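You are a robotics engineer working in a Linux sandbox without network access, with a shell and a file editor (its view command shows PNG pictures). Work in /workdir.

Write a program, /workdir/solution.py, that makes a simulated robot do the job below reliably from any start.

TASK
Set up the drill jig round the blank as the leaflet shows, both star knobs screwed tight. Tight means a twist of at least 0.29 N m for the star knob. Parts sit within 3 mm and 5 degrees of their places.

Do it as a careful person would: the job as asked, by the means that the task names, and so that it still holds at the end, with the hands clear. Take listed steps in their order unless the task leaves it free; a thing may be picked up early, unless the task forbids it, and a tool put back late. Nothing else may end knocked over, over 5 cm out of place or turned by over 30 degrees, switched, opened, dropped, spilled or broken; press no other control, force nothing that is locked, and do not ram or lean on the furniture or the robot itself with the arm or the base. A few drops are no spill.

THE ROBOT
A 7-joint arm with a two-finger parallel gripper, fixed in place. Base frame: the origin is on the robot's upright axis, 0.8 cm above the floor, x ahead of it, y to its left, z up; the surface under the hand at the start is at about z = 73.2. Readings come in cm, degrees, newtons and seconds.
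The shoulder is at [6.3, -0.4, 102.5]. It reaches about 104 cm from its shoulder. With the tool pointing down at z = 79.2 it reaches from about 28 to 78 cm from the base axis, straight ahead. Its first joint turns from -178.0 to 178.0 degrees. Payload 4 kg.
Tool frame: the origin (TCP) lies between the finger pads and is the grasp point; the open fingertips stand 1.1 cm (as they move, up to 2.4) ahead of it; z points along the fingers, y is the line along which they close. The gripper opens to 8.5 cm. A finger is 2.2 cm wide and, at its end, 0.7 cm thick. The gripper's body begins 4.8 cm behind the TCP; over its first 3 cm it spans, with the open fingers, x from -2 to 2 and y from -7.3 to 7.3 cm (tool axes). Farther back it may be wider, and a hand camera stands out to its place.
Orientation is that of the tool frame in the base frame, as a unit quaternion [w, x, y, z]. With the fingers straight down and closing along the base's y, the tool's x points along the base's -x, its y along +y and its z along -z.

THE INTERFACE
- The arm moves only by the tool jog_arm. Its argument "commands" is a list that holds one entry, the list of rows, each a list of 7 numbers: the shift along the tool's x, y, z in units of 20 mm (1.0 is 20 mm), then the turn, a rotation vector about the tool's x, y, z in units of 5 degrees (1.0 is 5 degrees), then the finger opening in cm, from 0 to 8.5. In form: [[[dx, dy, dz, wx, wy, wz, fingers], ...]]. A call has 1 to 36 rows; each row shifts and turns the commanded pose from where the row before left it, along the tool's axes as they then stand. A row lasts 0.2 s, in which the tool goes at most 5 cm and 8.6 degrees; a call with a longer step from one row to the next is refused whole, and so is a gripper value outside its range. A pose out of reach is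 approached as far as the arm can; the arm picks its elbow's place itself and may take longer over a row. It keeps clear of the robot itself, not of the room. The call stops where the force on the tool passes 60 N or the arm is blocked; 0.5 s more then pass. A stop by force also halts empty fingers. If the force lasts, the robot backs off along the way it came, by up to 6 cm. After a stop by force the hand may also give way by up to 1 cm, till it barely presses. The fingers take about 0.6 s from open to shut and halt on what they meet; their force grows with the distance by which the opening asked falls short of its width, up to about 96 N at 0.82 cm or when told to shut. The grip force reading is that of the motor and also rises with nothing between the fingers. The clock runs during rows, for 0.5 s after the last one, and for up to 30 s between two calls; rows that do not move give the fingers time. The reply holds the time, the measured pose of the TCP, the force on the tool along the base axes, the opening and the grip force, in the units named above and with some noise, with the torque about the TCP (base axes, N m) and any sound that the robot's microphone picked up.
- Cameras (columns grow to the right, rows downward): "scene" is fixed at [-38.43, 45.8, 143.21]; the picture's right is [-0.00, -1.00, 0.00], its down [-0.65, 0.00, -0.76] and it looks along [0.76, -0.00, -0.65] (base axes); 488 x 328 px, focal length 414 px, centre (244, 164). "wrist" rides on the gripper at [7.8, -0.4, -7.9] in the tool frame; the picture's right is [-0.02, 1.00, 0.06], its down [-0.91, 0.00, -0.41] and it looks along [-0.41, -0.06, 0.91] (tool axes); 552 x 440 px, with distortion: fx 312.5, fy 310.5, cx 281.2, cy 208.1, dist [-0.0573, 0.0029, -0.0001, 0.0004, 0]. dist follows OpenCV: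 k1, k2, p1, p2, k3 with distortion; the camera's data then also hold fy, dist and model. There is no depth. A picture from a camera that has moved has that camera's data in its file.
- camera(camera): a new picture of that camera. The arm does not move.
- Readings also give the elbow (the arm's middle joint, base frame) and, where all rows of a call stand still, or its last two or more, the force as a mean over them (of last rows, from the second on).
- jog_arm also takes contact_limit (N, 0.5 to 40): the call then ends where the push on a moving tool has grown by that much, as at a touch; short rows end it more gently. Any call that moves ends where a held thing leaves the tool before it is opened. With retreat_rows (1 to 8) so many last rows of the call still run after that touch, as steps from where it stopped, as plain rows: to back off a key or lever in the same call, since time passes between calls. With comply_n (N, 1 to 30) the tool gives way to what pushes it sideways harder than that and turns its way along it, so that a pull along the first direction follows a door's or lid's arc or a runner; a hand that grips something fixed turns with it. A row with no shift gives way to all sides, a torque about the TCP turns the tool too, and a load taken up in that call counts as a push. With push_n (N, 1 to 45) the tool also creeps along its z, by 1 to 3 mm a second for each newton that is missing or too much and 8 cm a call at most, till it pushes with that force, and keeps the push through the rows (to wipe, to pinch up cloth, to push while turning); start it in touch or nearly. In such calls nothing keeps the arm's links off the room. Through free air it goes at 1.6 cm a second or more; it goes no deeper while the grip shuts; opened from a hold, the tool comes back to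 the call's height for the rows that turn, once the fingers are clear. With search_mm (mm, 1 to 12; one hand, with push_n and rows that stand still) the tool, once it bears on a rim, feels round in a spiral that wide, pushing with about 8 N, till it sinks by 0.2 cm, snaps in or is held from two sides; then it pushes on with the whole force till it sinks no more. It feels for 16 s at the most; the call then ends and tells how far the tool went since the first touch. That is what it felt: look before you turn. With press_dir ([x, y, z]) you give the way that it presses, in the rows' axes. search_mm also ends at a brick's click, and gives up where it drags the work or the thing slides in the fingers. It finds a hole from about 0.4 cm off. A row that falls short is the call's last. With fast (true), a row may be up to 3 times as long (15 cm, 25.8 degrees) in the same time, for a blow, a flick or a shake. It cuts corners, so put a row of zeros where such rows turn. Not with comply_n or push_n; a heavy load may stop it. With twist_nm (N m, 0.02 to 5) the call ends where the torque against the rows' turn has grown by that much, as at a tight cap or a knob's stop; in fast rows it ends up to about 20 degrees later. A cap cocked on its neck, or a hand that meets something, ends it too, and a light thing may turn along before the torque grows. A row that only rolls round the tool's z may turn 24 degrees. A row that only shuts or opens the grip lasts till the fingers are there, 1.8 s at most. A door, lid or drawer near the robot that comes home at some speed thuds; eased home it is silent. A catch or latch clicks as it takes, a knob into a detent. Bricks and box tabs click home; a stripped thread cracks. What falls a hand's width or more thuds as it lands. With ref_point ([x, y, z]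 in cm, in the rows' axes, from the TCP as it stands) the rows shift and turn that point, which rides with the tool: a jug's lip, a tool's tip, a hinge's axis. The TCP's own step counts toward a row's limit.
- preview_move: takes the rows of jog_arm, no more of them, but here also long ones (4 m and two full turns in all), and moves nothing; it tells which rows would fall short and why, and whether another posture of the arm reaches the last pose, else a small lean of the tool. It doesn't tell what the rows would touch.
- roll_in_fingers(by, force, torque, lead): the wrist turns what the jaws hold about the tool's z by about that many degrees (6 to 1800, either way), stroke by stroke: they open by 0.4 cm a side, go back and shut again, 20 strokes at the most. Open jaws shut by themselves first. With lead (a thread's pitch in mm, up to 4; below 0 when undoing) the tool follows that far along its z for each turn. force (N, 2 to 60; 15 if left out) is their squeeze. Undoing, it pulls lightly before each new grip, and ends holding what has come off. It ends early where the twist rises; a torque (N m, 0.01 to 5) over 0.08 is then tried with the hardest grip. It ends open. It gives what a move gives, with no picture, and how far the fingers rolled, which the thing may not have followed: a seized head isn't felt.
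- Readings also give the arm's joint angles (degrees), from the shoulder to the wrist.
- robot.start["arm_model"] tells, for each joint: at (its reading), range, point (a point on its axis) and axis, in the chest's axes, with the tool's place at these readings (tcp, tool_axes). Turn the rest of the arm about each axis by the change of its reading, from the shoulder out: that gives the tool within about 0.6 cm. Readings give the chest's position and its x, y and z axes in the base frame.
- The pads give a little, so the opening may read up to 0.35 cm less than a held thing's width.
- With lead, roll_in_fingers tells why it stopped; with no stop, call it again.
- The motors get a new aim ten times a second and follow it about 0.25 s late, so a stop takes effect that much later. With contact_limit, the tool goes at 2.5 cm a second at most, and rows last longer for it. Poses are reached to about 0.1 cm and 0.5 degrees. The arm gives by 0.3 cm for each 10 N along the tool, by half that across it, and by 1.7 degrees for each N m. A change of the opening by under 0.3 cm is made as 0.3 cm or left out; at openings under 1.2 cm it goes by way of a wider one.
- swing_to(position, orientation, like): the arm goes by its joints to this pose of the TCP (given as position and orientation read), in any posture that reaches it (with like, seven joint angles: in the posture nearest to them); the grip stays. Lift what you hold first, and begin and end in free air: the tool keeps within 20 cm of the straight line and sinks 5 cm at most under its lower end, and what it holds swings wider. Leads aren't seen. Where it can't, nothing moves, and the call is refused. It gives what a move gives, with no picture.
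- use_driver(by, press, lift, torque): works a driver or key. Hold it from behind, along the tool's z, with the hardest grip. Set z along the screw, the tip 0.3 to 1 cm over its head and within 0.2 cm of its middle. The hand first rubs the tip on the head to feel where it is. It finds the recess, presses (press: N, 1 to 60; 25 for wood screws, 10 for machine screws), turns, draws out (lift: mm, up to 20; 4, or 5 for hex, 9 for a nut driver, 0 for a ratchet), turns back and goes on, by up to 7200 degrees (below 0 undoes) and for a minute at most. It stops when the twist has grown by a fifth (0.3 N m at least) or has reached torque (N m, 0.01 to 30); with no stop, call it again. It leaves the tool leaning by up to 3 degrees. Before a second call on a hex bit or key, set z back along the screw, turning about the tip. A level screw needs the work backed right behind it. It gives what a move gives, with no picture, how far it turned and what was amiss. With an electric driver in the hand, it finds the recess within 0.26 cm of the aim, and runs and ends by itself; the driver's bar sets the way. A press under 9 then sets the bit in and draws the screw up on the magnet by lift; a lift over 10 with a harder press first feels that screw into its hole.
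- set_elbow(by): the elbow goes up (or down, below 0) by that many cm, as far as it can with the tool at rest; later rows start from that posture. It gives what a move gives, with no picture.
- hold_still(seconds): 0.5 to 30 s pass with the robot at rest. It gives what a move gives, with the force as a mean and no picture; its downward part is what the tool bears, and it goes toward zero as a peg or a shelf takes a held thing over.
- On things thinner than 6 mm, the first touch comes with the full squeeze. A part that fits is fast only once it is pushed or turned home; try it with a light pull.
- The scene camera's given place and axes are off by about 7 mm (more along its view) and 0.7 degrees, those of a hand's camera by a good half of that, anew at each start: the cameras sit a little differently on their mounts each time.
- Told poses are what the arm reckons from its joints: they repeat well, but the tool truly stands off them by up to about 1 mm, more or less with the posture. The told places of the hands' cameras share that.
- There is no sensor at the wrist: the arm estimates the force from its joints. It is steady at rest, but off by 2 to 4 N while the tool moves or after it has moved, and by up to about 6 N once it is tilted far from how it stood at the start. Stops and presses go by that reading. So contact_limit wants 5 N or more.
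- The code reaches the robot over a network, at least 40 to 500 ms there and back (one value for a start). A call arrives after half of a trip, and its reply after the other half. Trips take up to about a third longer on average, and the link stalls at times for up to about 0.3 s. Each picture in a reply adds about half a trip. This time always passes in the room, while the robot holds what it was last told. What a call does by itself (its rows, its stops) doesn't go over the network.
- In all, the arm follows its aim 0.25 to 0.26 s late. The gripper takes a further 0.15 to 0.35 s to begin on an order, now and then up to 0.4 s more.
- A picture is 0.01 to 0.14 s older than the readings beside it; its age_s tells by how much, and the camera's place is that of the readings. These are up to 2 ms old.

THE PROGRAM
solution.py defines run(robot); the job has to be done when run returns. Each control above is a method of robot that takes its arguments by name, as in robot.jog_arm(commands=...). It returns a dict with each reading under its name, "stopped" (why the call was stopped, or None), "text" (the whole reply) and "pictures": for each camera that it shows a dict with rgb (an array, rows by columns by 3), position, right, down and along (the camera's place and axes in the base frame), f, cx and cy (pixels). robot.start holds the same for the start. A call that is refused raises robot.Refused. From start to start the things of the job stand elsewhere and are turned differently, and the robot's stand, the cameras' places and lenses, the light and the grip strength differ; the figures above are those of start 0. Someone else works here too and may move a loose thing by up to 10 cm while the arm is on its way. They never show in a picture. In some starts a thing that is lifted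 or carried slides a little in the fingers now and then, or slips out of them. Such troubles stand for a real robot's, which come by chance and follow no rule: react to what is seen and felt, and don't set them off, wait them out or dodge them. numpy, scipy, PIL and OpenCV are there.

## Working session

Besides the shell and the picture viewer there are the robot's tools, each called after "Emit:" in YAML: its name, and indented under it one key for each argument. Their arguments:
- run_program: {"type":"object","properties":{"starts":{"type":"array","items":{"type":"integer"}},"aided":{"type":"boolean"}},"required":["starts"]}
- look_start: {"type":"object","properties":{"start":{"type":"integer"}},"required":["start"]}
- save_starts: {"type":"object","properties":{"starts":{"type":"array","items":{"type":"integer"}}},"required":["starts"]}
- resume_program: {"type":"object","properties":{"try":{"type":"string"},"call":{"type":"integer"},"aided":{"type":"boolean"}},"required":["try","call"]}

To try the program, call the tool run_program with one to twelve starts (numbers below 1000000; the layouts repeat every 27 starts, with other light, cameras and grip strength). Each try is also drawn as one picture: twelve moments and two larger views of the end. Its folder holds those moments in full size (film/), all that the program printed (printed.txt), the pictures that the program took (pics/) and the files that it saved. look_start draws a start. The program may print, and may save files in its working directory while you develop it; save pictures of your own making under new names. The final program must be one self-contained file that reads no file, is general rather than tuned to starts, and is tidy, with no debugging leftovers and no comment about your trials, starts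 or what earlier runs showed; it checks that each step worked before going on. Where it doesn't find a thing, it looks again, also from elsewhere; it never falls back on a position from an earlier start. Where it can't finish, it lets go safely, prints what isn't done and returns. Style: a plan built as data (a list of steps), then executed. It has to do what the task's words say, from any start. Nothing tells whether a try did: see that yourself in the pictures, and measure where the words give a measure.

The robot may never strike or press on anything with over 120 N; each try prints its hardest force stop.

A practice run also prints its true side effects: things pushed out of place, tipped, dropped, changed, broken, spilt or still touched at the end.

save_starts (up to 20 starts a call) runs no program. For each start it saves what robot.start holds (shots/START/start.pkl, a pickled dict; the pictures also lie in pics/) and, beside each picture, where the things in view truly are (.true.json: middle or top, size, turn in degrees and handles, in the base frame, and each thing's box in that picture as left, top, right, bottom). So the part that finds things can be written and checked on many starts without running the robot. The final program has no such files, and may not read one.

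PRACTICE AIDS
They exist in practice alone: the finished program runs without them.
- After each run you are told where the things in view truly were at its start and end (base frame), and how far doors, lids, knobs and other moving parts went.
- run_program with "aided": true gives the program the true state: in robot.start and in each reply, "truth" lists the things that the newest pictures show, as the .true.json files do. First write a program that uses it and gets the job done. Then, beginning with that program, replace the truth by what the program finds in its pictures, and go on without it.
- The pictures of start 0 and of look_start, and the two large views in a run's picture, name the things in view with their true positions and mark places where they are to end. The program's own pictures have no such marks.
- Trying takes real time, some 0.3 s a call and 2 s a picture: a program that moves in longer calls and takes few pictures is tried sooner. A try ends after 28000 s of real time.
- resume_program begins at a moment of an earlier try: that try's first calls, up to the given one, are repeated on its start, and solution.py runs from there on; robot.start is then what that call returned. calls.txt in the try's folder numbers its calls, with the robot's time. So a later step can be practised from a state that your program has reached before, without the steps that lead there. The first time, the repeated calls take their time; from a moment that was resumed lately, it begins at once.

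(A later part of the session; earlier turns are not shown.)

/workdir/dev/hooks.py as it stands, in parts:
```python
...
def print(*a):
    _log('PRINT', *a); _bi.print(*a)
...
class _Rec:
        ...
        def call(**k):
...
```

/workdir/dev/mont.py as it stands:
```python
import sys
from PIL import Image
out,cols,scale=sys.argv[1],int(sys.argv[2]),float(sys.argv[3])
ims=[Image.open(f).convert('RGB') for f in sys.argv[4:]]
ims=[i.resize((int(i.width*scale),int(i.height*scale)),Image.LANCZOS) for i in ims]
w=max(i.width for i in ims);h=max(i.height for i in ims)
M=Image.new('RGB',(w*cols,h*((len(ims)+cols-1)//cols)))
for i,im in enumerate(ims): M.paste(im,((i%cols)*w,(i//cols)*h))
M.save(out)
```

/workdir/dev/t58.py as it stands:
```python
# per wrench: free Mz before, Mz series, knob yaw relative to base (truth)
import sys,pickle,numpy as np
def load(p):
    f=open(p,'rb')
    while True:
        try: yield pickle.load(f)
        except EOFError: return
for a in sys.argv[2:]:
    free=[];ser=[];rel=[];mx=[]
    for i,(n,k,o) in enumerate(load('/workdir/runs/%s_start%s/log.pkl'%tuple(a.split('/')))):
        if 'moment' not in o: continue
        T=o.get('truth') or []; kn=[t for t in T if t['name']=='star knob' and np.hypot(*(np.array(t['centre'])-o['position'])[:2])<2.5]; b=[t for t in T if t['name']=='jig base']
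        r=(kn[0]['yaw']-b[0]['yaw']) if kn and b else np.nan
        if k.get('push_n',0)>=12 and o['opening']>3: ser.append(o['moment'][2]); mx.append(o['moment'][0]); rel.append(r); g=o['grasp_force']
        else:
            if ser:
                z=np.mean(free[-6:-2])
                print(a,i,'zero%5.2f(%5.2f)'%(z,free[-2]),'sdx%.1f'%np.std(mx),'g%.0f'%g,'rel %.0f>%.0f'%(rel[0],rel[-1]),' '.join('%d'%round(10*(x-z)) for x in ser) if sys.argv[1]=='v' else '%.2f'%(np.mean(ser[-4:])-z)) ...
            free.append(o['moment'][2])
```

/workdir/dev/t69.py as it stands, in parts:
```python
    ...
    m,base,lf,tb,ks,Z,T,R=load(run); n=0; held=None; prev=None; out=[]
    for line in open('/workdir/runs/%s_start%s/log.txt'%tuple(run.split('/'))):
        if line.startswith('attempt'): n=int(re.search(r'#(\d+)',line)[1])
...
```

View /tmp/b.png

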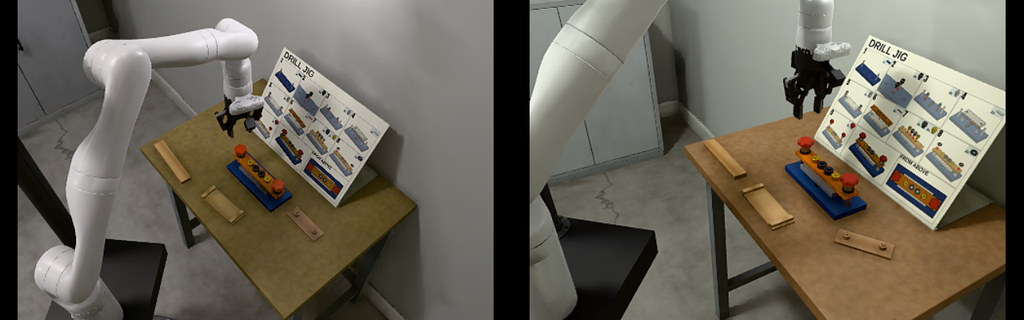

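Emit:
run_program:
  starts: [247,248,249,250,251,252,253,255,256,257,258,281]

```text
start 247: the program ran to its end; ended at 1178 s after 495 calls; force stops 0; side effects: none; picture: runs/028_start247/film.png
truly, at the start (base frame, cm): jig base middle [56.3, 22.6, 78.6], turned -79.0 degrees; locating pin middle [39.0, 28.7, 76.5], turned 47.0 degrees; rest button middle [48.9, -10.9, 76.0], turned -22.0 degrees; locating pin middle [33.2, 36.9, 76.5], turned 113.0 degrees; rest button middle [66.3, 18.7, 76.0], turned 83.0 degrees; aluminium blank middle [54.3, 0.8, 75.4], turned -97.0 degrees; bush plate middle [44.6, 17.7, 76.4], turned 88.0 degrees; gold drill bush middle [46.7, -1.7, 76.0], turned -146.0 degrees; black drill bush middle [58.8, 48.3, 76.0], turned -48.0 degrees; black drill bush middle [64.9, 25.2, 76.0], turned 37.0 degrees; gold drill bush middle [43.8, 41.8, 76.0], turned -145.0 degrees; spacer middle [61.7, 2.3, 76.3], turned 93.0 degrees; thick washer middle [56.9, 40.8, 76.4], turned -163.0 degrees; spacer middle [54.8, 54.7, 76.3], turned -102.0 degrees; thick washer middle [48.6, 38.3, 76.4], turned 10.0 degrees; star knob middle [44.5, 48.8, 76.4], turned 64.0 degrees
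truly, at the end (base frame, cm): jig base middle [56.2, 24.0, 78.6], turned -109.0 degrees; aluminium blank middle [56.2, 23.9, 78.5], turned -109.0 degrees; bush plate middle [56.2, 24.0, 80.3], turned 71.0 degrees; gold drill bush middle [57.6, 28.1, 80.8], turned -154.0 degrees; black drill bush middle [56.7, 25.4, 80.8], turned -25.0 degrees; black drill bush middle [55.7, 22.6, 80.8], turned 46.0 degrees; gold drill bush middle [54.8, 19.8, 80.8], turned 178.0 degrees; thick washer middle [59.2, 32.9, 81.1], turned 112.0 degrees; thick washer middle [53.0, 15.0, 81.1], turned -78.0 degrees; star knob middle [59.2, 32.9, 83.0], turned 117.0 degrees; star knob middle [53.1, 15.0, 83.0], turned 68.0 degrees; washer pegs middle [52.7, 39.5, 75.6], turned -163.0 degrees; drill jig leaflet middle [77.1, 26.3, 87.5], turned -76.0 degrees; plate rest middle [44.5, 14.8, 75.3], turned -94.0 degrees; pin rail middle [36.8, 43.1, 75.4], turned -79.0 degrees
The jig is set up and both knobs are tight.

start 248: the program ran to its end; ended at 1100 s after 458 calls; force stops 0; side effects: none; picture: runs/028_start248/film.png
truly, at the start (base frame, cm): jig base middle [40.8, 50.1, 77.6], turned -35.0 degrees; locating pin middle [31.8, 64.9, 75.6], turned 142.0 degrees; rest button middle [18.6, 58.7, 75.1], turned 162.0 degrees; locating pin middle [22.3, 60.6, 75.6], turned 135.0 degrees; rest button middle [26.6, 54.9, 75.1], turned 71.0 degrees; aluminium blank middle [22.3, 69.8, 74.6], turned -29.0 degrees; bush plate middle [27.3, 39.1, 75.6], turned 140.0 degrees; gold drill bush middle [36.5, 82.2, 75.1], turned -18.0 degrees; black drill bush middle [18.5, 64.3, 75.1], turned -139.0 degrees; black drill bush middle [60.2, 37.9, 75.1], turned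 77.0 degrees; gold drill bush middle [38.6, 42.3, 75.1], turned 89.0 degrees; spacer middle [31.5, 47.6, 75.5], turned -35.0 degrees; thick washer middle [47.3, 35.6, 75.8], turned 145.0 degrees; spacer middle [45.7, 21.3, 75.5], turned -168.0 degrees; thick washer middle [54.7, 32.1, 75.8], turned -35.0 degrees; star knob middle [41.5, 37.5, 75.6], turned -49.0 degrees
truly, at the end (base frame, cm): jig base middle [40.8, 50.1, 77.6], turned -35.0 degrees; aluminium blank middle [40.8, 50.1, 77.6], turned 145.0 degrees; bush plate middle [40.8, 50.2, 79.3], turned -35.0 degrees; gold drill bush middle [37.3, 52.6, 79.8], turned -65.0 degrees; black drill bush middle [39.6, 51.0, 79.8], turned -74.0 degrees; black drill bush middle [42.0, 49.4, 79.8], turned -169.0 degrees; gold drill bush middle [44.3, 47.8, 79.8], turned 67.0 degrees; spacer middle [33.4, 55.3, 77.3], turned -59.0 degrees; thick washer middle [33.3, 55.3, 80.1], turned 13.0 degrees; star knob middle [48.3, 45.0, 81.9], turned 152.0 degrees; star knob middle [33.4, 55.3, 81.9], turned -101.0 degrees; plate rest middle [28.6, 41.0, 74.6], turned -52.0 degrees; drill jig leaflet middle [54.9, 63.4, 86.8], turned -44.0 degrees; pin rail middle [12.6, 58.8, 75.8], turned -46.0 degrees; washer pegs middle [51.0, 33.8, 74.9], turned -25.0 degrees
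The jig is set up and both knobs are tight.

start 249: the program ran to its end; ended at 1246 s after 453 calls; force stops 0; side effects: none; picture: runs/028_start249/film.png
truly, at the start (base frame, cm): jig base middle [37.2, 42.5, 78.5], turned 152.0 degrees; locating pin middle [4.5, 46.7, 76.5], turned -108.0 degrees; rest button middle [11.6, 51.0, 76.0], turned -157.0 degrees; locating pin middle [16.2, 66.9, 76.5], turned 129.0 degrees; rest button middle [24.8, 50.1, 76.0], turned -75.0 degrees; aluminium blank middle [21.6, 58.2, 75.4], turned -142.0 degrees; bush plate middle [27.9, 29.0, 76.5], turned 148.0 degrees; gold drill bush middle [33.9, 56.9, 76.0], turned 147.0 degrees; black drill bush middle [47.6, 16.6, 76.0], turned 177.0 degrees; black drill bush middle [17.0, 73.5, 76.0], turned -74.0 degrees; gold drill bush middle [11.8, 56.9, 76.0], turned 38.0 degrees; spacer middle [49.4, 34.0, 76.3], turned 6.0 degrees; thick washer middle [50.2, 24.4, 76.6], turned 97.0 degrees; spacer middle [16.4, 49.7, 76.3], turned -118.0 degrees; thick washer middle [53.8, 17.5, 76.6], turned -64.0 degrees; star knob middle [68.8, 37.4, 76.4], turned 170.0 degrees
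truly, at the end (base frame, cm): jig base middle [37.1, 42.6, 78.5], turned 151.0 degrees; aluminium blank middle [37.2, 42.7, 78.4], turned 151.0 degrees; bush plate middle [37.1, 42.7, 80.1], turned 151.0 degrees; gold drill bush middle [40.8, 40.6, 80.6], turned 137.0 degrees; black drill bush middle [38.4, 42.0, 80.6], turned -61.0 degrees; black drill bush middle [35.9, 43.3, 80.6], turned 1.0 degrees; gold drill bush middle [33.4, 44.6, 80.6], turned 9.0 degrees; thick washer middle [45.1, 38.3, 80.9], turned 89.0 degrees; spacer middle [29.2, 47.0, 78.1], turned -54.0 degrees; thick washer middle [29.2, 46.9, 80.9], turned 29.0 degrees; star knob middle [29.2, 46.9, 82.7], turned 19.0 degrees; star knob middle [45.1, 38.3, 82.7], turned 106.0 degrees; plate rest middle [29.8, 29.8, 75.4], turned -34.0 degrees; drill jig leaflet middle [48.5, 62.5, 88.6], turned -37.0 degrees; pin rail middle [7.6, 48.2, 75.5], turned -37.0 degrees; washer pegs middle [51.9, 21.0, 75.8], turned -62.0 degrees
Picture 3 of the leaflet: the locating pin left the fingers.
Picture 5 of the leaflet: the spacer is not where it was.
The jig is set up and both knobs are tight.

start 250: the program ran to its end; ended at 1178 s after 422 calls; force stops 0; side effects: none; picture: runs/028_start250/film.png
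truly, at the start (base frame, cm): jig base middle [53.6, 38.6, 77.5], turned -72.0 degrees; locating pin middle [37.8, 60.2, 75.5], turned -163.0 degrees; rest button middle [24.1, 45.3, 75.0], turned -134.0 degrees; locating pin middle [58.0, 24.1, 75.5], turned 4.0 degrees; rest button middle [68.8, 13.6, 75.0], turned 25.0 degrees; aluminium blank middle [36.7, 66.7, 74.5], turned -168.0 degrees; bush plate middle [42.2, 25.0, 75.7], turned 118.0 degrees; gold drill bush middle [42.3, 43.7, 75.0], turned -150.0 degrees; black drill bush middle [48.5, 68.9, 75.0], turned -81.0 degrees; black drill bush middle [42.1, 39.2, 75.0], turned -80.0 degrees; gold drill bush middle [43.0, 58.1, 75.0], turned 52.0 degrees; spacer middle [38.3, 52.5, 75.4], turned -122.0 degrees; thick washer middle [55.7, 14.8, 75.6], turned -63.0 degrees; spacer middle [49.1, 29.0, 75.4], turned -151.0 degrees; thick washer middle [60.9, 9.4, 75.6], turned 112.0 degrees; star knob middle [54.5, 2.1, 75.4], turned 42.0 degrees
truly, at the end (base frame, cm): jig base middle [53.6, 38.6, 77.5], turned -72.0 degrees; rest button middle [55.2, 39.2, 75.7], turned -158.0 degrees; aluminium blank middle [53.6, 38.6, 77.4], turned -72.0 degrees; bush plate middle [53.6, 38.6, 79.1], turned 108.0 degrees; gold drill bush middle [54.9, 34.7, 79.5], turned -168.0 degrees; black drill bush middle [53.2, 39.8, 79.5], turned -27.0 degrees; black drill bush middle [54.1, 37.3, 79.5], turned -19.0 degrees; gold drill bush middle [52.4, 42.5, 79.5], turned 45.0 degrees; thick washer middle [56.4, 30.2, 79.8], turned -51.0 degrees; spacer middle [56.4, 30.3, 77.1], turned -79.0 degrees; thick washer middle [50.9, 47.0, 79.8], turned 141.0 degrees; star knob middle [50.9, 47.0, 81.6], turned -133.0 degrees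; star knob middle [56.4, 30.3, 81.6], turned -174.0 degrees; drill jig leaflet middle [70.1, 49.8, 88.0], turned -60.0 degrees; plate rest middle [40.7, 27.2, 74.6], turned -54.0 degrees; pin rail middle [28.8, 51.6, 74.5], turned -55.0 degrees
The jig is set up and both knobs are tight.

start 251: the program ran to its end; ended at 1190 s after 421 calls; force stops 0; side effects: none; picture: runs/028_start251/film.png
truly, at the start (base frame, cm): jig base middle [47.0, 42.1, 78.4], turned -38.0 degrees; locating pin middle [23.6, 37.3, 76.2], turned 53.0 degrees; rest button middle [32.4, 67.6, 75.7], turned 143.0 degrees; locating pin middle [45.3, 29.6, 76.2], turned -134.0 degrees; rest button middle [20.6, 42.0, 75.7], turned 161.0 degrees; aluminium blank middle [29.2, 56.9, 75.1], turned -57.0 degrees; bush plate middle [35.4, 31.0, 76.1], turned 119.0 degrees; gold drill bush middle [56.4, 29.8, 75.7], turned 85.0 degrees; black drill bush middle [48.4, 51.1, 75.7], turned -148.0 degrees; black drill bush middle [23.3, 53.7, 75.7], turned 133.0 degrees; gold drill bush middle [28.8, 47.1, 75.7], turned -132.0 degrees; spacer middle [51.9, 14.0, 76.1], turned 27.0 degrees; thick washer middle [55.6, 20.0, 76.3], turned -61.0 degrees; spacer middle [48.4, 23.8, 76.1], turned -138.0 degrees; thick washer middle [59.3, 13.1, 76.3], turned 142.0 degrees; star knob middle [42.8, 69.7, 76.2], turned -129.0 degrees
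truly, at the end (base frame, cm): jig base middle [47.1, 42.2, 78.4], turned -39.0 degrees; aluminium blank middle [47.1, 42.2, 78.3], turned 140.0 degrees; bush plate middle [47.1, 42.2, 80.1], turned -39.0 degrees; gold drill bush middle [50.6, 39.3, 80.6], turned 166.0 degrees; black drill bush middle [48.3, 41.2, 80.6], turned 101.0 degrees; black drill bush middle [46.0, 43.1, 80.6], turned 46.0 degrees; gold drill bush middle [43.7, 45.0, 80.6], turned -122.0 degrees; spacer middle [39.6, 48.3, 78.0], turned 137.0 degrees; thick washer middle [54.6, 36.0, 80.9], turned -77.0 degrees; thick washer middle [39.7, 48.3, 80.9], turned -149.0 degrees; star knob middle [54.6, 36.1, 82.9], turned -144.0 degrees; star knob middle [39.6, 48.3, 82.9], turned -40.0 degrees; plate rest middle [34.9, 33.2, 75.0], turned -49.0 degrees; drill jig leaflet middle [63.7, 54.9, 87.3], turned -47.0 degrees; pin rail middle [18.7, 50.8, 75.2], turned -49.0 degrees; washer pegs middle [57.3, 16.6, 75.4], turned -62.0 degrees
The jig is set up and both knobs are tight.

start 252: the program ran to its end; ended at 1304 s after 518 calls; force stops 0; side effects: none; picture: runs/028_start252/film.png
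truly, at the start (base frame, cm): jig base middle [30.0, 51.1, 78.2], turned -39.0 degrees; locating pin middle [16.4, 59.0, 76.3], turned 102.0 degrees; rest button middle [4.2, 59.5, 75.8], turned -72.0 degrees; locating pin middle [-1.7, 61.5, 76.3], turned 127.0 degrees; rest button middle [60.3, 45.8, 75.8], turned 25.0 degrees; aluminium blank middle [11.1, 61.8, 75.3], turned 66.0 degrees; bush plate middle [25.6, 40.4, 76.3], turned 148.0 degrees; gold drill bush middle [13.4, 53.0, 75.8], turned -162.0 degrees; black drill bush middle [19.4, 68.2, 75.8], turned -35.0 degrees; black drill bush middle [7.6, 75.0, 75.8], turned -54.0 degrees; gold drill bush middle [21.3, 33.6, 75.8], turned 171.0 degrees; spacer middle [13.0, 40.3, 76.1], turned 178.0 degrees; thick washer middle [41.6, 32.2, 76.3], turned -163.0 degrees; spacer middle [55.2, 30.0, 76.1], turned 90.0 degrees; thick washer middle [49.9, 31.2, 76.3], turned 178.0 degrees; star knob middle [44.9, 43.1, 76.2], turned -39.0 degrees
truly, at the end (base frame, cm): 
Picture 7 of the leaflet: the black bush left the fingers.
The jig is set up and both knobs are tight.

start 253: the program ran to its end; ended at 1202 s after 467 calls; force stops 0; side effects: none; picture: runs/028_start253/film.png
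truly, at the start (base frame, cm): jig base middle [52.5, 35.9, 77.4], turned 131.0 degrees; locating pin middle [30.0, 50.6, 75.5], turned 110.0 degrees; rest button middle [56.7, 9.3, 75.0], turned -86.0 degrees; locating pin middle [14.1, 42.7, 75.5], turned 15.0 degrees; rest button middle [33.2, 39.0, 75.0], turned -85.0 degrees; aluminium blank middle [34.0, 58.8, 74.5], turned -67.0 degrees; bush plate middle [34.3, 23.7, 75.5], turned 100.0 degrees; gold drill bush middle [25.5, 55.5, 75.0], turned -3.0 degrees; black drill bush middle [22.1, 34.3, 75.0], turned 71.0 degrees; black drill bush middle [39.4, 48.5, 75.0], turned -53.0 degrees; gold drill bush middle [9.3, 48.9, 75.0], turned 75.0 degrees; spacer middle [68.6, 15.0, 75.3], turned -70.0 degrees; thick washer middle [48.2, 19.2, 75.7], turned 96.0 degrees; spacer middle [40.8, 34.0, 75.3], turned -107.0 degrees; thick washer middle [48.2, 11.5, 75.7], turned -98.0 degrees; star knob middle [60.7, 23.2, 75.4], turned -23.0 degrees
truly, at the end (base frame, cm): jig base middle [52.5, 35.9, 77.4], turned 131.0 degrees; aluminium blank middle [52.5, 35.9, 77.4], turned 131.0 degrees; bush plate middle [52.5, 35.9, 79.1], turned -49.0 degrees; gold drill bush middle [55.3, 32.8, 79.5], turned -34.0 degrees; black drill bush middle [51.6, 37.0, 79.5], turned 143.0 degrees; black drill bush middle [53.4, 34.8, 79.5], turned -162.0 degrees; gold drill bush middle [49.8, 39.0, 79.5], turned 35.0 degrees; spacer middle [46.7, 42.5, 77.1], turned 49.0 degrees; thick washer middle [46.7, 42.5, 79.8], turned -6.0 degrees; star knob middle [58.3, 29.3, 81.6], turned -6.0 degrees; star knob middle [46.6, 42.5, 81.6], turned -80.0 degrees; drill jig leaflet middle [62.4, 49.7, 87.2], turned -51.0 degrees; plate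 rest middle [36.2, 26.0, 74.5], turned -70.0 degrees; pin rail middle [21.5, 43.1, 74.5], turned -51.0 degrees; washer pegs middle [48.2, 15.4, 74.8], turned -91.0 degrees
Picture 7 of the leaflet: the gold bush is not where it was.
The jig is set up and both knobs are tight.

start 255: the program ran to its end; ended at 834 s after 369 calls; force stops 0; side effects: dj plate on the floor; dj bush4 on the floor; picture: runs/028_start255/film.png
truly, at the start (base frame, cm): jig base middle [36.9, 39.2, 78.0], turned -32.0 degrees; locating pin middle [17.1, 48.8, 76.0], turned -158.0 degrees; rest button middle [18.9, 53.0, 75.6], turned -56.0 degrees; locating pin middle [16.1, 62.8, 76.0], turned 119.0 degrees; rest button middle [21.1, 48.7, 75.6], turned -137.0 degrees; aluminium blank middle [25.5, 56.2, 75.0], turned -26.0 degrees; bush plate middle [30.5, 29.6, 76.1], turned 158.0 degrees; gold drill bush middle [19.5, 66.1, 75.6], turned 44.0 degrees; black drill bush middle [28.1, 63.4, 75.6], turned 76.0 degrees; black drill bush middle [27.8, 67.4, 75.6], turned 43.0 degrees; gold drill bush middle [27.5, 25.9, 75.6], turned 128.0 degrees; spacer middle [16.0, 36.5, 75.9], turned -52.0 degrees; thick washer middle [52.3, 31.3, 76.1], turned -22.0 degrees; spacer middle [56.3, 17.3, 75.9], turned 97.0 degrees; thick washer middle [60.0, 29.1, 76.1], turned 180.0 degrees; star knob middle [68.0, 30.9, 76.0], turned -72.0 degrees
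truly, at the end (base frame, cm): jig base middle [36.9, 39.2, 78.0], turned -32.0 degrees; locating pin middle [41.6, 36.3, 76.7], turned 121.0 degrees; locating pin middle [32.3, 42.1, 76.7], turned -177.0 degrees; aluminium blank middle [36.9, 39.2, 77.9], turned 148.0 degrees; gold drill bush middle [19.5, 66.1, 75.6], turned 44.0 degrees; black drill bush middle [28.1, 63.4, 75.6], turned 76.0 degrees; black drill bush middle [27.8, 67.4, 75.6], turned 43.0 degrees; spacer middle [44.4, 34.6, 77.6], turned -157.0 degrees; thick washer middle [52.3, 31.3, 76.1], turned -22.0 degrees; spacer middle [29.4, 43.8, 77.6], turned -139.0 degrees; thick washer middle [60.0, 29.1, 76.1], turned 180.0 degrees; star knob middle [68.0, 30.9, 76.0], turned -72.0 degrees; star knob middle [59.8, 22.8, 76.0], turned -39.0 degrees; plate rest middle [28.4, 27.7, 75.0], turned -20.0 degrees; drill jig leaflet middle [54.7, 57.8, 87.6], turned -41.0 degrees; pin rail middle [12.1, 46.1, 75.1], turned -42.0 degrees
Picture 6 of the leaflet: the bush plate left the fingers.
Picture 6 of the leaflet: no bush plate is in sight.
Picture 6 of the leaflet: no bush plate is in sight.
Picture 6 of the leaflet: no bush plate is in sight.
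Picture 6 of the leaflet: no bush plate is in sight.
Picture 6 of the leaflet: no bush plate is in sight.
Picture 6 of the leaflet: no bush plate is in sight.
Picture 6 of the leaflet: no bush plate is in sight.
Stopped. Not fitted: bush plate, gold bush, gold bush, black bush, black bush, washer, washer, star knob, star knob

start 256: the program ran to its end; ended at 1077 s after 462 calls; force stops 0; side effects: none; picture: runs/028_start256/film.png
truly, at the start (base frame, cm): jig base middle [59.1, 16.5, 77.9], turned -73.0 degrees; locating pin middle [48.3, 39.5, 75.9], turned 166.0 degrees; rest button middle [54.0, 29.7, 75.4], turned 4.0 degrees; locating pin middle [35.5, 38.6, 75.9], turned 156.0 degrees; rest button middle [56.4, 0.1, 75.4], turned 55.0 degrees; aluminium blank middle [61.2, -9.6, 74.8], turned 95.0 degrees; bush plate middle [45.7, 6.3, 75.9], turned 104.0 degrees; gold drill bush middle [48.2, 28.1, 75.4], turned 139.0 degrees; black drill bush middle [53.1, 40.0, 75.4], turned 173.0 degrees; black drill bush middle [68.6, -15.1, 75.4], turned -15.0 degrees; gold drill bush middle [67.6, 17.6, 75.4], turned -18.0 degrees; spacer middle [66.3, 23.9, 75.7], turned 158.0 degrees; thick washer middle [71.1, 46.8, 75.9], turned -169.0 degrees; spacer middle [59.2, 38.5, 75.7], turned 93.0 degrees; thick washer middle [62.8, 44.8, 75.9], turned 21.0 degrees; star knob middle [50.2, -12.2, 75.8], turned 94.0 degrees
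truly, at the end (base frame, cm): jig base middle [59.1, 16.6, 77.9], turned -73.0 degrees; aluminium blank middle [59.2, 16.6, 77.8], turned -73.0 degrees; bush plate middle [59.1, 16.6, 79.6], turned -73.0 degrees; gold drill bush middle [60.4, 12.5, 80.0], turned 125.0 degrees; black drill bush middle [59.6, 15.3, 80.0], turned -128.0 degrees; black drill bush middle [58.7, 18.0, 80.0], turned 104.0 degrees; gold drill bush middle [57.9, 20.7, 80.0], turned -56.0 degrees; thick washer middle [56.5, 25.4, 80.3], turned -119.0 degrees; thick washer middle [61.8, 7.8, 80.3], turned -39.0 degrees; star knob middle [56.5, 25.3, 82.2], turned 160.0 degrees; star knob middle [61.8, 7.8, 82.2], turned 15.0 degrees; drill jig leaflet middle [80.2, 20.9, 87.8], turned -77.0 degrees; pin rail middle [39.3, 35.8, 74.9], turned -84.0 degrees; plate rest middle [46.4, 7.7, 74.8], turned -87.0 degrees; washer pegs middle [67.0, 45.8, 75.1], turned -168.0 degrees
Picture 5 of the leaflet: the spacer is not where it was.
The jig is set up and both knobs are tight.

start 257: the program ran to its end; ended at 1297 s after 551 calls; force stops 0; side effects: none; picture: runs/028_start257/film.png
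truly, at the start (base frame, cm): jig base middle [36.4, 63.3, 77.5], turned -44.0 degrees; locating pin middle [21.9, 64.5, 75.6], turned 9.0 degrees; rest button middle [42.0, 43.8, 75.1], turned 91.0 degrees; locating pin middle [36.1, 36.6, 75.6], turned 163.0 degrees; rest button middle [23.6, 74.4, 75.1], turned 56.0 degrees; aluminium blank middle [13.9, 76.6, 74.6], turned -28.0 degrees; bush plate middle [27.8, 46.4, 75.8], turned 141.0 degrees; gold drill bush middle [52.3, 30.7, 75.1], turned 151.0 degrees; black drill bush middle [45.2, 35.3, 75.1], turned 62.0 degrees; black drill bush middle [11.8, 65.3, 75.1], turned -161.0 degrees; gold drill bush middle [16.3, 87.0, 75.1], turned -43.0 degrees; spacer middle [38.0, 46.5, 75.5], turned -32.0 degrees; thick washer middle [47.9, 41.6, 75.7], turned -31.0 degrees; spacer middle [57.1, 51.6, 75.5], turned -173.0 degrees; thick washer middle [54.9, 36.6, 75.7], turned 134.0 degrees; star knob middle [7.5, 70.1, 75.5], turned 88.0 degrees
truly, at the end (base frame, cm): jig base middle [35.6, 62.8, 77.5], turned -39.0 degrees; aluminium blank middle [35.6, 62.8, 77.5], turned -39.0 degrees; bush plate middle [35.6, 62.9, 79.1], turned 141.0 degrees; gold drill bush middle [32.5, 65.4, 79.5], turned 118.0 degrees; black drill bush middle [34.5, 63.7, 79.5], turned 161.0 degrees; black drill bush middle [36.6, 62.0, 79.5], turned -92.0 degrees; gold drill bush middle [38.7, 60.4, 79.5], turned -88.0 degrees; spacer middle [42.3, 57.5, 77.2], turned 51.0 degrees; thick washer middle [42.3, 57.4, 79.8], turned 26.0 degrees; spacer middle [28.9, 68.3, 77.2], turned -86.0 degrees; thick washer middle [28.9, 68.2, 79.8], turned 179.0 degrees; star knob middle [28.9, 68.2, 81.6], turned 142.0 degrees; star knob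 middle [42.3, 57.4, 81.6], turned -158.0 degrees; drill jig leaflet middle [47.4, 77.2, 88.1], turned -36.0 degrees; plate rest middle [26.0, 47.5, 74.7], turned -33.0 degrees; pin rail middle [6.7, 62.1, 74.7], turned -36.0 degrees
Picture 3 of the leaflet: the locating pin is not where it was.
The jig is set up and both knobs are tight.

start 258: the program ran to its end; ended at 1224 s after 515 calls; force stops 0; side effects: none; picture: runs/028_start258/film.png
truly, at the start (base frame, cm): jig base middle [29.0, 54.8, 78.8], turned -36.0 degrees; locating pin middle [4.8, 61.6, 76.7], turned -46.0 degrees; rest button middle [-2.6, 66.0, 76.1], turned 36.0 degrees; locating pin middle [26.5, 46.3, 76.7], turned 39.0 degrees; rest button middle [3.5, 77.1, 76.1], turned -28.0 degrees; aluminium blank middle [11.8, 70.1, 75.5], turned -54.0 degrees; bush plate middle [17.0, 40.6, 76.7], turned 162.0 degrees; gold drill bush middle [37.9, 29.1, 76.1], turned -103.0 degrees; black drill bush middle [42.7, 44.5, 76.1], turned -112.0 degrees; black drill bush middle [0.1, 49.9, 76.1], turned 18.0 degrees; gold drill bush middle [12.6, 53.2, 76.1], turned 176.0 degrees; spacer middle [28.7, 65.5, 76.5], turned -60.0 degrees; thick washer middle [42.5, 38.2, 76.8], turned -72.0 degrees; spacer middle [10.0, 58.7, 76.5], turned -153.0 degrees; thick washer middle [48.4, 32.7, 76.8], turned -58.0 degrees; star knob middle [29.7, 32.2, 76.6], turned 109.0 degrees
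truly, at the end (base frame, cm): 
Picture 3 of the leaflet: the locating pin left the fingers.
The jig is set up and both knobs are tight.

start 281: the program ran to its end; ended at 2032 s after 780 calls; force stops 0; side effects: dj rest on the floor; dj rail was pushed out of place; picture: runs/028_start281/film.png
truly, at the start (base frame, cm): jig base middle [60.0, 19.7, 76.9], turned -92.0 degrees; locating pin middle [58.3, 48.7, 74.8], turned -94.0 degrees; rest button middle [38.4, -3.4, 74.3], turned 161.0 degrees; locating pin middle [46.0, 34.4, 74.8], turned 132.0 degrees; rest button middle [54.3, 43.1, 74.3], turned 61.0 degrees; aluminium blank middle [69.9, 40.6, 73.7], turned 68.0 degrees; bush plate middle [44.2, 20.2, 74.7], turned 87.0 degrees; gold drill bush middle [77.3, 44.2, 74.3], turned 94.0 degrees; black drill bush middle [61.0, 36.8, 74.3], turned -131.0 degrees; black drill bush middle [63.2, 46.2, 74.3], turned -13.0 degrees; gold drill bush middle [59.0, 0.1, 74.3], turned -59.0 degrees; spacer middle [53.5, 37.9, 74.7], turned 86.0 degrees; thick washer middle [46.8, -0.3, 74.8], turned 88.0 degrees; spacer middle [54.5, -6.2, 74.7], turned -108.0 degrees; thick washer middle [44.5, -8.5, 74.8], turned 68.0 degrees; star knob middle [74.9, -10.6, 74.7], turned 20.0 degrees
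truly, at the end (base frame, cm): jig base middle [57.5, 37.3, 76.9], turned 124.0 degrees; aluminium blank middle [57.5, 37.3, 76.9], turned -56.0 degrees; bush plate middle [57.5, 37.3, 78.6], turned -56.0 degrees; gold drill bush middle [60.0, 33.6, 79.1], turned -34.0 degrees; black drill bush middle [56.7, 38.5, 79.1], turned 124.0 degrees; black drill bush middle [58.4, 36.1, 79.1], turned -105.0 degrees; gold drill bush middle [55.1, 40.9, 79.1], turned 175.0 degrees; spacer middle [52.2, 45.1, 76.5], turned 51.0 degrees; thick washer middle [52.2, 45.1, 79.4], turned -3.0 degrees; thick washer middle [62.8, 29.5, 79.4], turned -12.0 degrees; star knob middle [52.2, 45.1, 81.3], turned 124.0 degrees; star knob middle [62.8, 29.5, 81.3], turned 95.0 degrees; drill jig leaflet middle [81.2, 16.4, 86.8], turned -102.0 degrees; pin rail middle [55.7, 55.1, 73.8], turned -66.0 degrees; washer pegs middle [45.7, -4.6, 74.0], turned -106.0 degrees
Picture 2 of the leaflet: the rest button is not where it was.
Picture 2 of the leaflet: the rest button left the fingers.
Picture 9 of the leaflet: the jig is not where it was.
Picture 9 of the leaflet: the jig is not where it was.
Picture 9 of the leaflet: the star knob is not in its seat.
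Picture 9 of the leaflet: the jig is not where it was.
The jig is set up and both knobs are tight.
```

```bash
cd /workdir; ls runs/028_start281 runs/028_start281/film; ls runs/028_start281/pics | wc -l; ls runs/028_start281/pics | head -4; grep -n "roll_in" runs/028_start281/calls.txt | cut -c1-200; echo; grep -n "roll_in" runs/028_start247/calls.txt | cut -c1-200
```

```text
runs/028_start281:
calls.txt
film
film.png
pics
printed.txt
solution.py

runs/028_start281/film:
00_0s.png
01_37s.png
02_110s.png
03_183s.png
04_293s.png
05_404s.png
06_622s.png
07_910s.png
08_1209s.png
09_1416s.png
10_1756s.png
11_2032s.png
310
000_scene.json
000_scene.png
000_wrist.json
000_wrist.png
373:373 910.5 s roll_in_fingers
378:378 981.8 s roll_in_fingers
383:383 1029.1 s roll_in_fingers
444:444 1208.6 s roll_in_fingers
449:449 1276.7 s roll_in_fingers
454:454 1323.2 s roll_in_fingers
549:549 1516.8 s roll_in_fingers
613:613 1665.5 s roll_in_fingers
697:697 1849.8 s roll_in_fingers
760:760 2002.8 s roll_in_fingers

321:321 635.4 s roll_in_fingers
326:326 701.8 s roll_in_fingers
331:331 759.2 s roll_in_fingers
357:357 802.8 s roll_in_fingers
408:408 944.0 s roll_in_fingers
413:413 1009.6 s roll_in_fingers
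418:418 1067.1 s roll_in_fingers
444:444 1111.4 s roll_in_fingers
```

View /workdir/runs/028_start255/film.png

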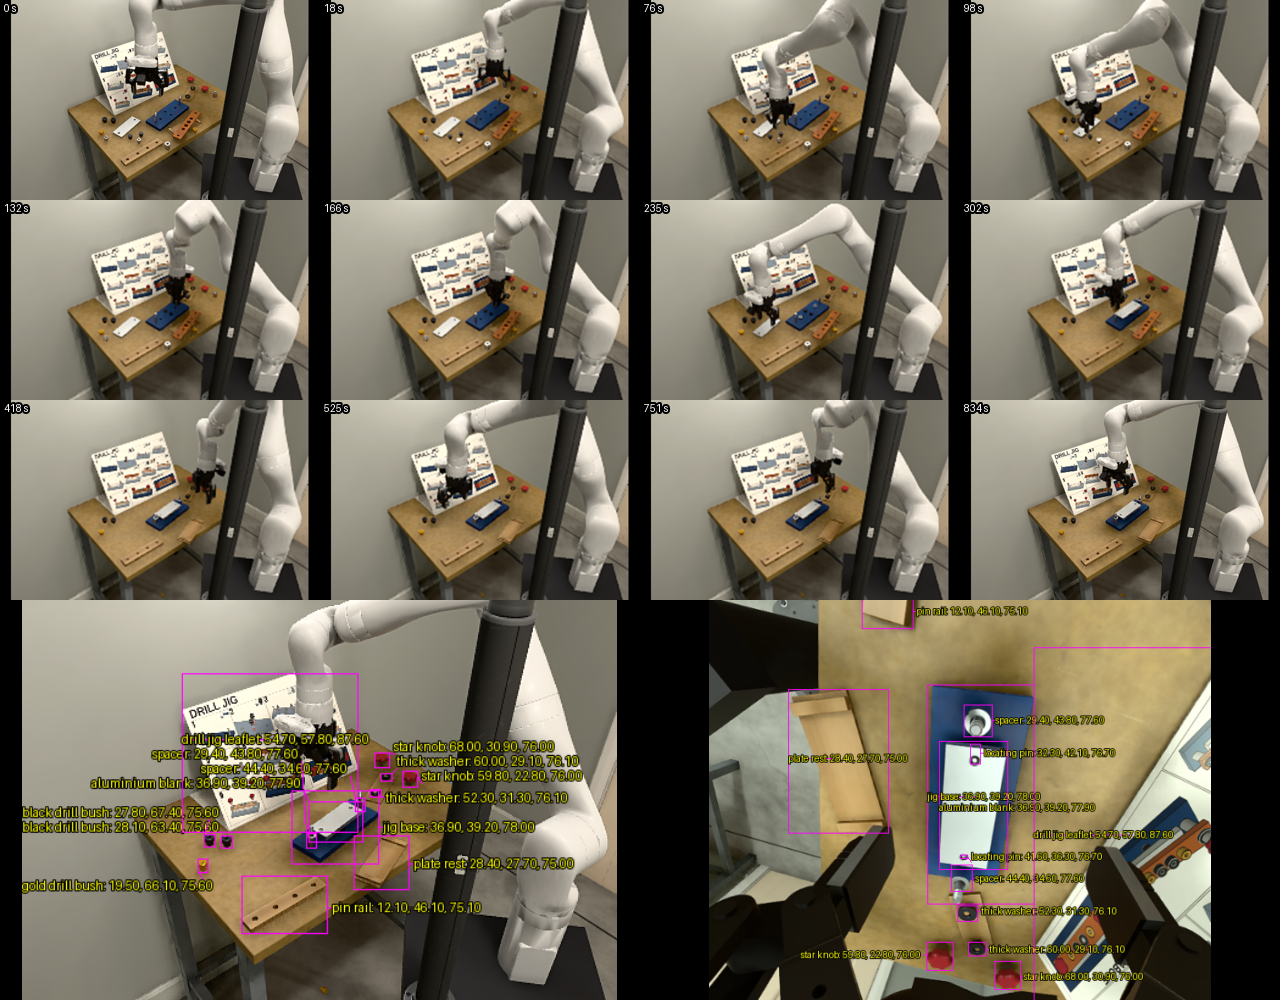

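```bash
cd /workdir && awk '$2>300 && $2<352' runs/028_start255/calls.txt | cut -c1-60 | tr '\n' ';'; echo; ls runs/028_start255/pics/*wrist.png | sed 's/.*\///;s/_wrist.png//' | tr '\n' ' ' | cut -c1-300; echo; python3 - <<'E'
import json,glob
import numpy as np
for f in sorted(glob.glob('runs/028_start255/pics/*wrist.json'))[30:40]:
    d=json.load(open(f)); print(f[-14:],np.round(d['position'],1),np.round(d['along'],2),np.round(d['right'],2))
E
sed -n '383,470p' runs/028_start281/calls.txt | grep -v jog_arm | tr '\n' ';'
```

```text
170 302.4 s jog_arm;171 302.5 s camera;172 303.4 s jog_arm;173 307.6 s jog_arm;174 315.0 s jog_arm;175 316.4 s jog_arm;176 318.1 s jog_arm;177 318.2 s camera;178 324.0 s jog_arm;179 324.1 s camera;180 327.0 s jog_arm;181 329.2 s jog_arm;182 330.9 s jog_arm;183 334.2 s jog_arm;184 335.6 s jog_arm;185 337.0 s jog_arm;186 341.8 s jog_arm;187 341.9 s camera;188 344.2 s jog_arm;189 344.3 s camera;190 346.1 s jog_arm;191 346.2 s camera;192 348.3 s jog_arm;193 348.4 s camera;194 350.5 s jog_arm;195 350.6 s camera;
000 003 007 010 014 016 019 023 025 027 030 032 035 037 040 043 049 057 060 066 073 076 082 121 127 166 172 179 181 187 194 196 202 208 211 220 222 224 226 228 230 232 234 237 240 242 245 247 249 251 253 256 260 262 265 267 270 272 274 276 279 282 284 287 289 292 294 296 298 300 302 305 308 310 314 

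194_wrist.json [50.7 30.8 95.3] [-0.37  0.31 -0.88] [-0.49 -0.86 -0.09]
196_wrist.json [63.3 19.9 90.6] [-0.48 -0.1  -0.87] [ 0.36 -0.93 -0.1 ]
202_wrist.json [23.3 48.3 94.9] [ 0.34 -0.34 -0.88] [ 0.58  0.81 -0.09]
208_wrist.json [23.4 48.2 95.5] [ 0.34 -0.34 -0.88] [ 0.58  0.81 -0.09]
211_wrist.json [40.2 26.  90.5] [-0.43  0.23 -0.87] [-0.33 -0.94 -0.09]
220_wrist.json [ 38.8  50.4 106. ] [-0.03  0.05 -1.  ] [ 0.8  -0.59 -0.06]
222_wrist.json [ 25.8  62.8 106.1] [-0.01  0.08 -1.  ] [ 0.81 -0.59 -0.06]
224_wrist.json [ 22.6  54.6 104.6] [-0.26 -0.2  -0.94] [ 0.79 -0.61 -0.09]
226_wrist.json [ 32.6  41.6 105.3] [-0.19 -0.13 -0.97] [ 0.79 -0.61 -0.08]
228_wrist.json [ 47.4  34.4 104. ] [-0.28 -0.23 -0.93] [ 0.79 -0.61 -0.09]
383 1029.1 s roll_in_fingers;385 1030.8 s camera;416 1077.5 s camera;417 1080.0 s set_elbow;419 1086.8 s camera;428 1108.5 s camera;433 1119.4 s camera;441 1137.7 s camera;444 1208.6 s roll_in_fingers;446 1210.8 s camera;449 1276.7 s roll_in_fingers;451 1278.3 s camera;454 1323.2 s roll_in_fingers;456 1324.8 s camera;
```

```bash
cd /workdir && p=runs/028_start255/pics; python3 dev/mont.py /tmp/a.png 3 0.9 $p/027_wrist.png $p/211_wrist.png $p/226_wrist.png; cat dev/t31.py | head -20
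```

```text
exec(open('/workdir/dev/replay.py').read())
import re
run=sys.argv[1]
for d in sorted(glob.glob('/workdir/runs/%s_start*'%run)):
    R=records(d); last=None; out=[]; snd=[]
    for i,(n,k,o) in enumerate(R):
        if 'position' not in o: continue
        p=tool_pose(o)
        if n=='roll_in_fingers': out.append('%.2f/%.0f/%d'%(norm((p.at-last.at)[:2]),arccos(-last.axes[2,2]),o['fingers rolled']))
        last=p
        s=re.findall(r'heard[^\n]*',o['text'])
        if s: snd.append((i,s))
    print(d.split('start')[1],' '.join(out),snd)
```

View /tmp/a.png

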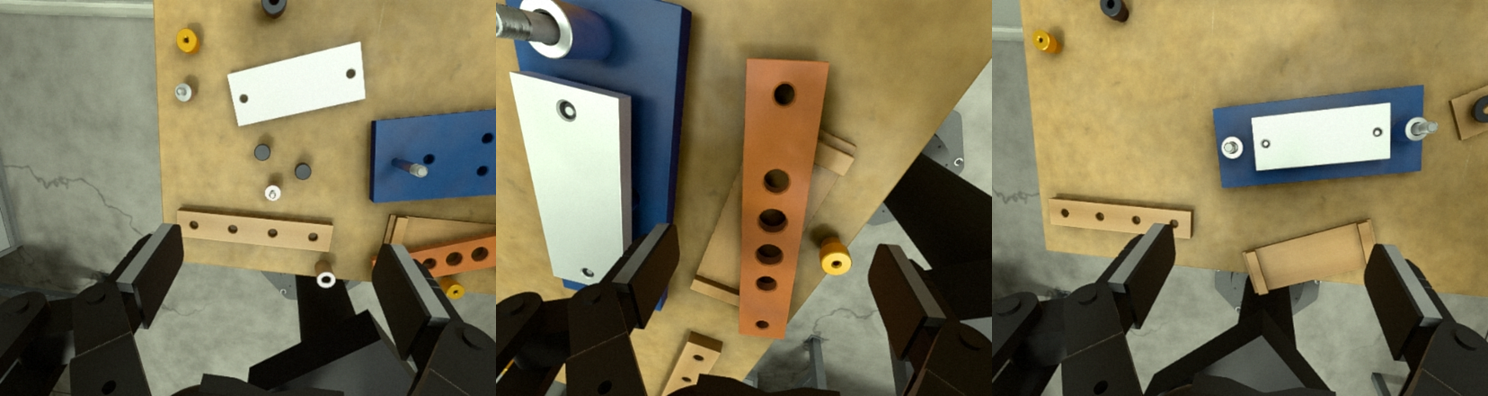

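```bash
cd /workdir && cat > dev/pics.py <<'E'
# dev/pics.py cols scale RUN:call,call.. -> /tmp/a.png from a run without hooks
import sys,glob,cv2,numpy as np
ims=[]
for a in sys.argv[3:]:
    r,ns=a.split(':'); d='/workdir/runs/%s_start%s'%tuple(r.split('/'))
    cams=[int(l.split()[0]) for l in open(d+'/calls.txt') if 'camera' in l][1:]; F=sorted(glob.glob(d+'/pics/*wrist.png'))[1:]
    print(r,len(cams),len(F),[c for c in cams if c>300][:60] if len(ims)==0 or 1 else '')
    for n in ns.split(','):
        c=min(c for c in cams if c>=int(n)); im=cv2.imread(F[cams.index(c)]); cv2.putText(im,'%s:%d'%(r,c),(5,24),0,.9,(0,255,0),2); ims.append(im)
c=int(sys.argv[1]); ims+=[0*ims[0]]*(-len(ims)%c); k=float(sys.argv[2])
cv2.imwrite('/tmp/a.png',cv2.resize(np.vstack([np.hstack(ims[i:i+c]) for i in range(0,len(ims),c)]),None,fx=k,fy=k,interpolation=cv2.INTER_AREA))
E
python3 dev/pics.py 5 .54 028/247:322,327,332,354,358,409,414,419,440,445,490 028/281:446,451,456,546
```

```text
028/247 73 73 [303, 305, 310, 318, 323, 328, 333, 354, 359, 390, 392, 397, 405, 410, 415, 420, 441, 446, 477, 494]
028/281 152 152 [301, 303, 308, 314, 316, 321, 327, 329, 334, 340, 342, 348, 354, 356, 362, 370, 375, 380, 385, 416, 419, 428, 433, 441, 446, 451, 456, 487, 519, 522, 524, 526, 528, 530, 532, 534, 536, 538, 540, 542, 546, 551, 582, 585, 587, 589, 591, 593, 595, 597, 599, 602, 605, 607, 610, 615, 636, 667, 670, 672]
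```

View /tmp/a.png

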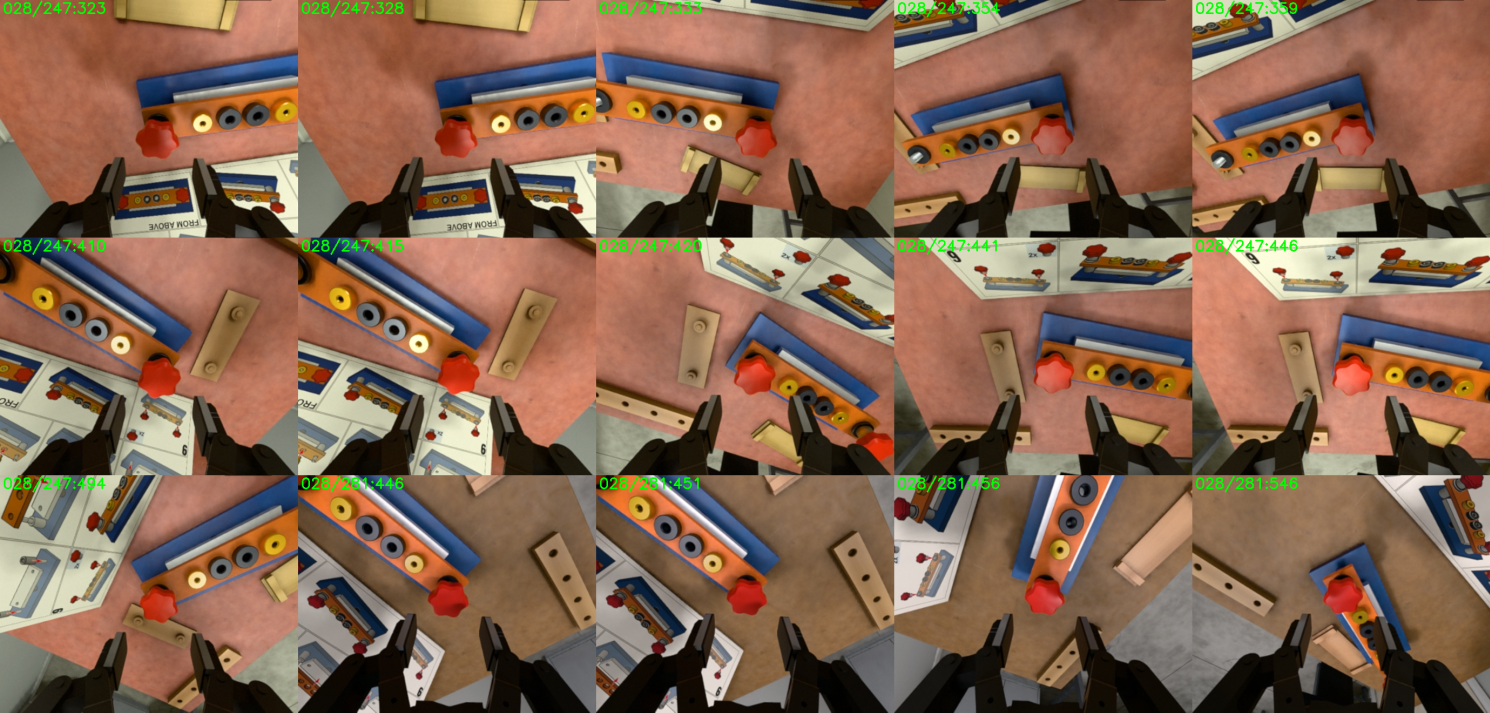

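```bash
cd /workdir && python3 dev/t58.py v 027/246 027/236 027/238 | cut -c1-200; for f in $(grep -l "bush plate left" runs/02[0-7]_start*/log.txt); do echo == $f; n=$(grep -n "bush plate left" $f | head -1 | cut -d: -f1); sed -n "$((n-9)),$((n))p" $f | grep -E "^pick|close_on" | cut -c1-120 | head -1;  sed -n "$((n-1))p" $f | cut -c1-80; grep -m1 "find_jig" $f | cut -c20-75;  sed -n "$n,\$p" $f | grep -m1 -E "^pick|proud" | cut -c1-70; done 2>/dev/null | tail -50
```

```text
027/246 352 zero 0.04( 0.05) sdx0.3 g33 rel nan>nan 1 1 -1 2 3 3 4 1 3 5 5 2 5 6 5 7 6 7 3
027/246 412 zero 0.08(-0.04) sdx0.5 g35 rel nan>nan 0 2 1 1 2 2 2 4 3 5 7 5 5 8 8 7
027/236 385 zero-0.14(-0.13) sdx0.6 g47 rel nan>nan 0 0 -1 2 2 -2 3 -2 -1
027/236 422 zero-0.04(-0.09) sdx0.5 g30 rel nan>nan 0 2 -1 1 2 4 5 5 6 4 8 6 7 5 5 5 8 6 7
027/236 474 zero-0.10(-0.04) sdx0.3 g35 rel nan>nan 0 0 0 2 3 2 -1 0 2
027/236 510 zero-0.09(-0.09) sdx0.6 g43 rel nan>nan 3 -3 -2 5 5 0 5 6 2 8 6 4 7 7 8 5 8 9
027/238 372 zero 0.07(-0.01) sdx0.3 g50 rel nan>nan 0 0 1 -1 0 1 2 4 5 5 3 3 5 7 8 5 3 9 9
027/238 435 zero 0.09( 0.11) sdx0.3 g42 rel nan>nan 0 1 1 0 1 1 3 2 4 0 4 3 5 5 5 4 8 5 6
027/238 454 zero 0.16(-0.47) sdx0.6 g50 rel nan>nan -5 9 6 4 10
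== runs/021_start163/log.txt
  close_on <bush plate [36.53 30.42 75.99] y138.5 t0.0 m0.94> => None <bush plate [-0.02 -0.    2.46] y-180.0 t179.9 m0.
    491 t967 jog_ n17 g0.0  -> <[35.87 36.86 82.37] [-38.9   -0.04   0.11]> F[-1
<jig base [43.25 41.96 74.79] y145.8 t0.0 m0.97> s1.074 
pick <bush plate [37.92 35.78 75.38] y140.5 t15.3 m0.96> #7:bush plate
== runs/022_start151/log.txt
  close_on <bush plate [31.06 50.32 73.68] y136.9 t0.0 m0.98> => None <bush plate [-7.65 -0.    2.47] y0.0 t180.0 m0.98>
    981 t2967 jog_ n16 g0.0 {'contact_limit': 8} -> <[34.66 63.31 83.95] [145.56
<jig base [39.64 57.6  73.68] y142.1 t0.0 m0.95> s1.025 
== runs/025_start215/log.txt
  close_on <bush plate [40.12 28.1  76.13] y139.6 t0.0 m0.92> => None <bush plate [-0.02  0.    2.5 ] y180.0 t179.8 m0.9
    194 t351 jog_ n19 g0.0  -> <[43.54 27.06 82.51] [-39.99   0.11   0.04]> F[ 2
<jig base [57.66 30.22 74.87] y142.6 t0.0 m0.97> s0.984 
pick <bush plate [41.06 27.98 76.02] y139.7 t0.0 m0.98> <[41.06 27.98 
== runs/027_start237/log.txt
  close_on <bush plate [38.21 33.73 75.81] y127.1 t0.0 m0.98> => None <bush plate [ 0.01 -0.    2.48] y0.0 t179.9 m0.98>
    218 t390 jog_ n17 g0.0  -> <[39.66 34.43 82.1 ] [126.77  -0.15  -0.21]> F[0.
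<jig base [51.26 40.27 74.52] y122.0 t0.0 m0.99> s0.982 
pick <bush plate [38.14 33.72 75.78] y127.4 t0.0 m1.00> <[38.14 33.72 
```

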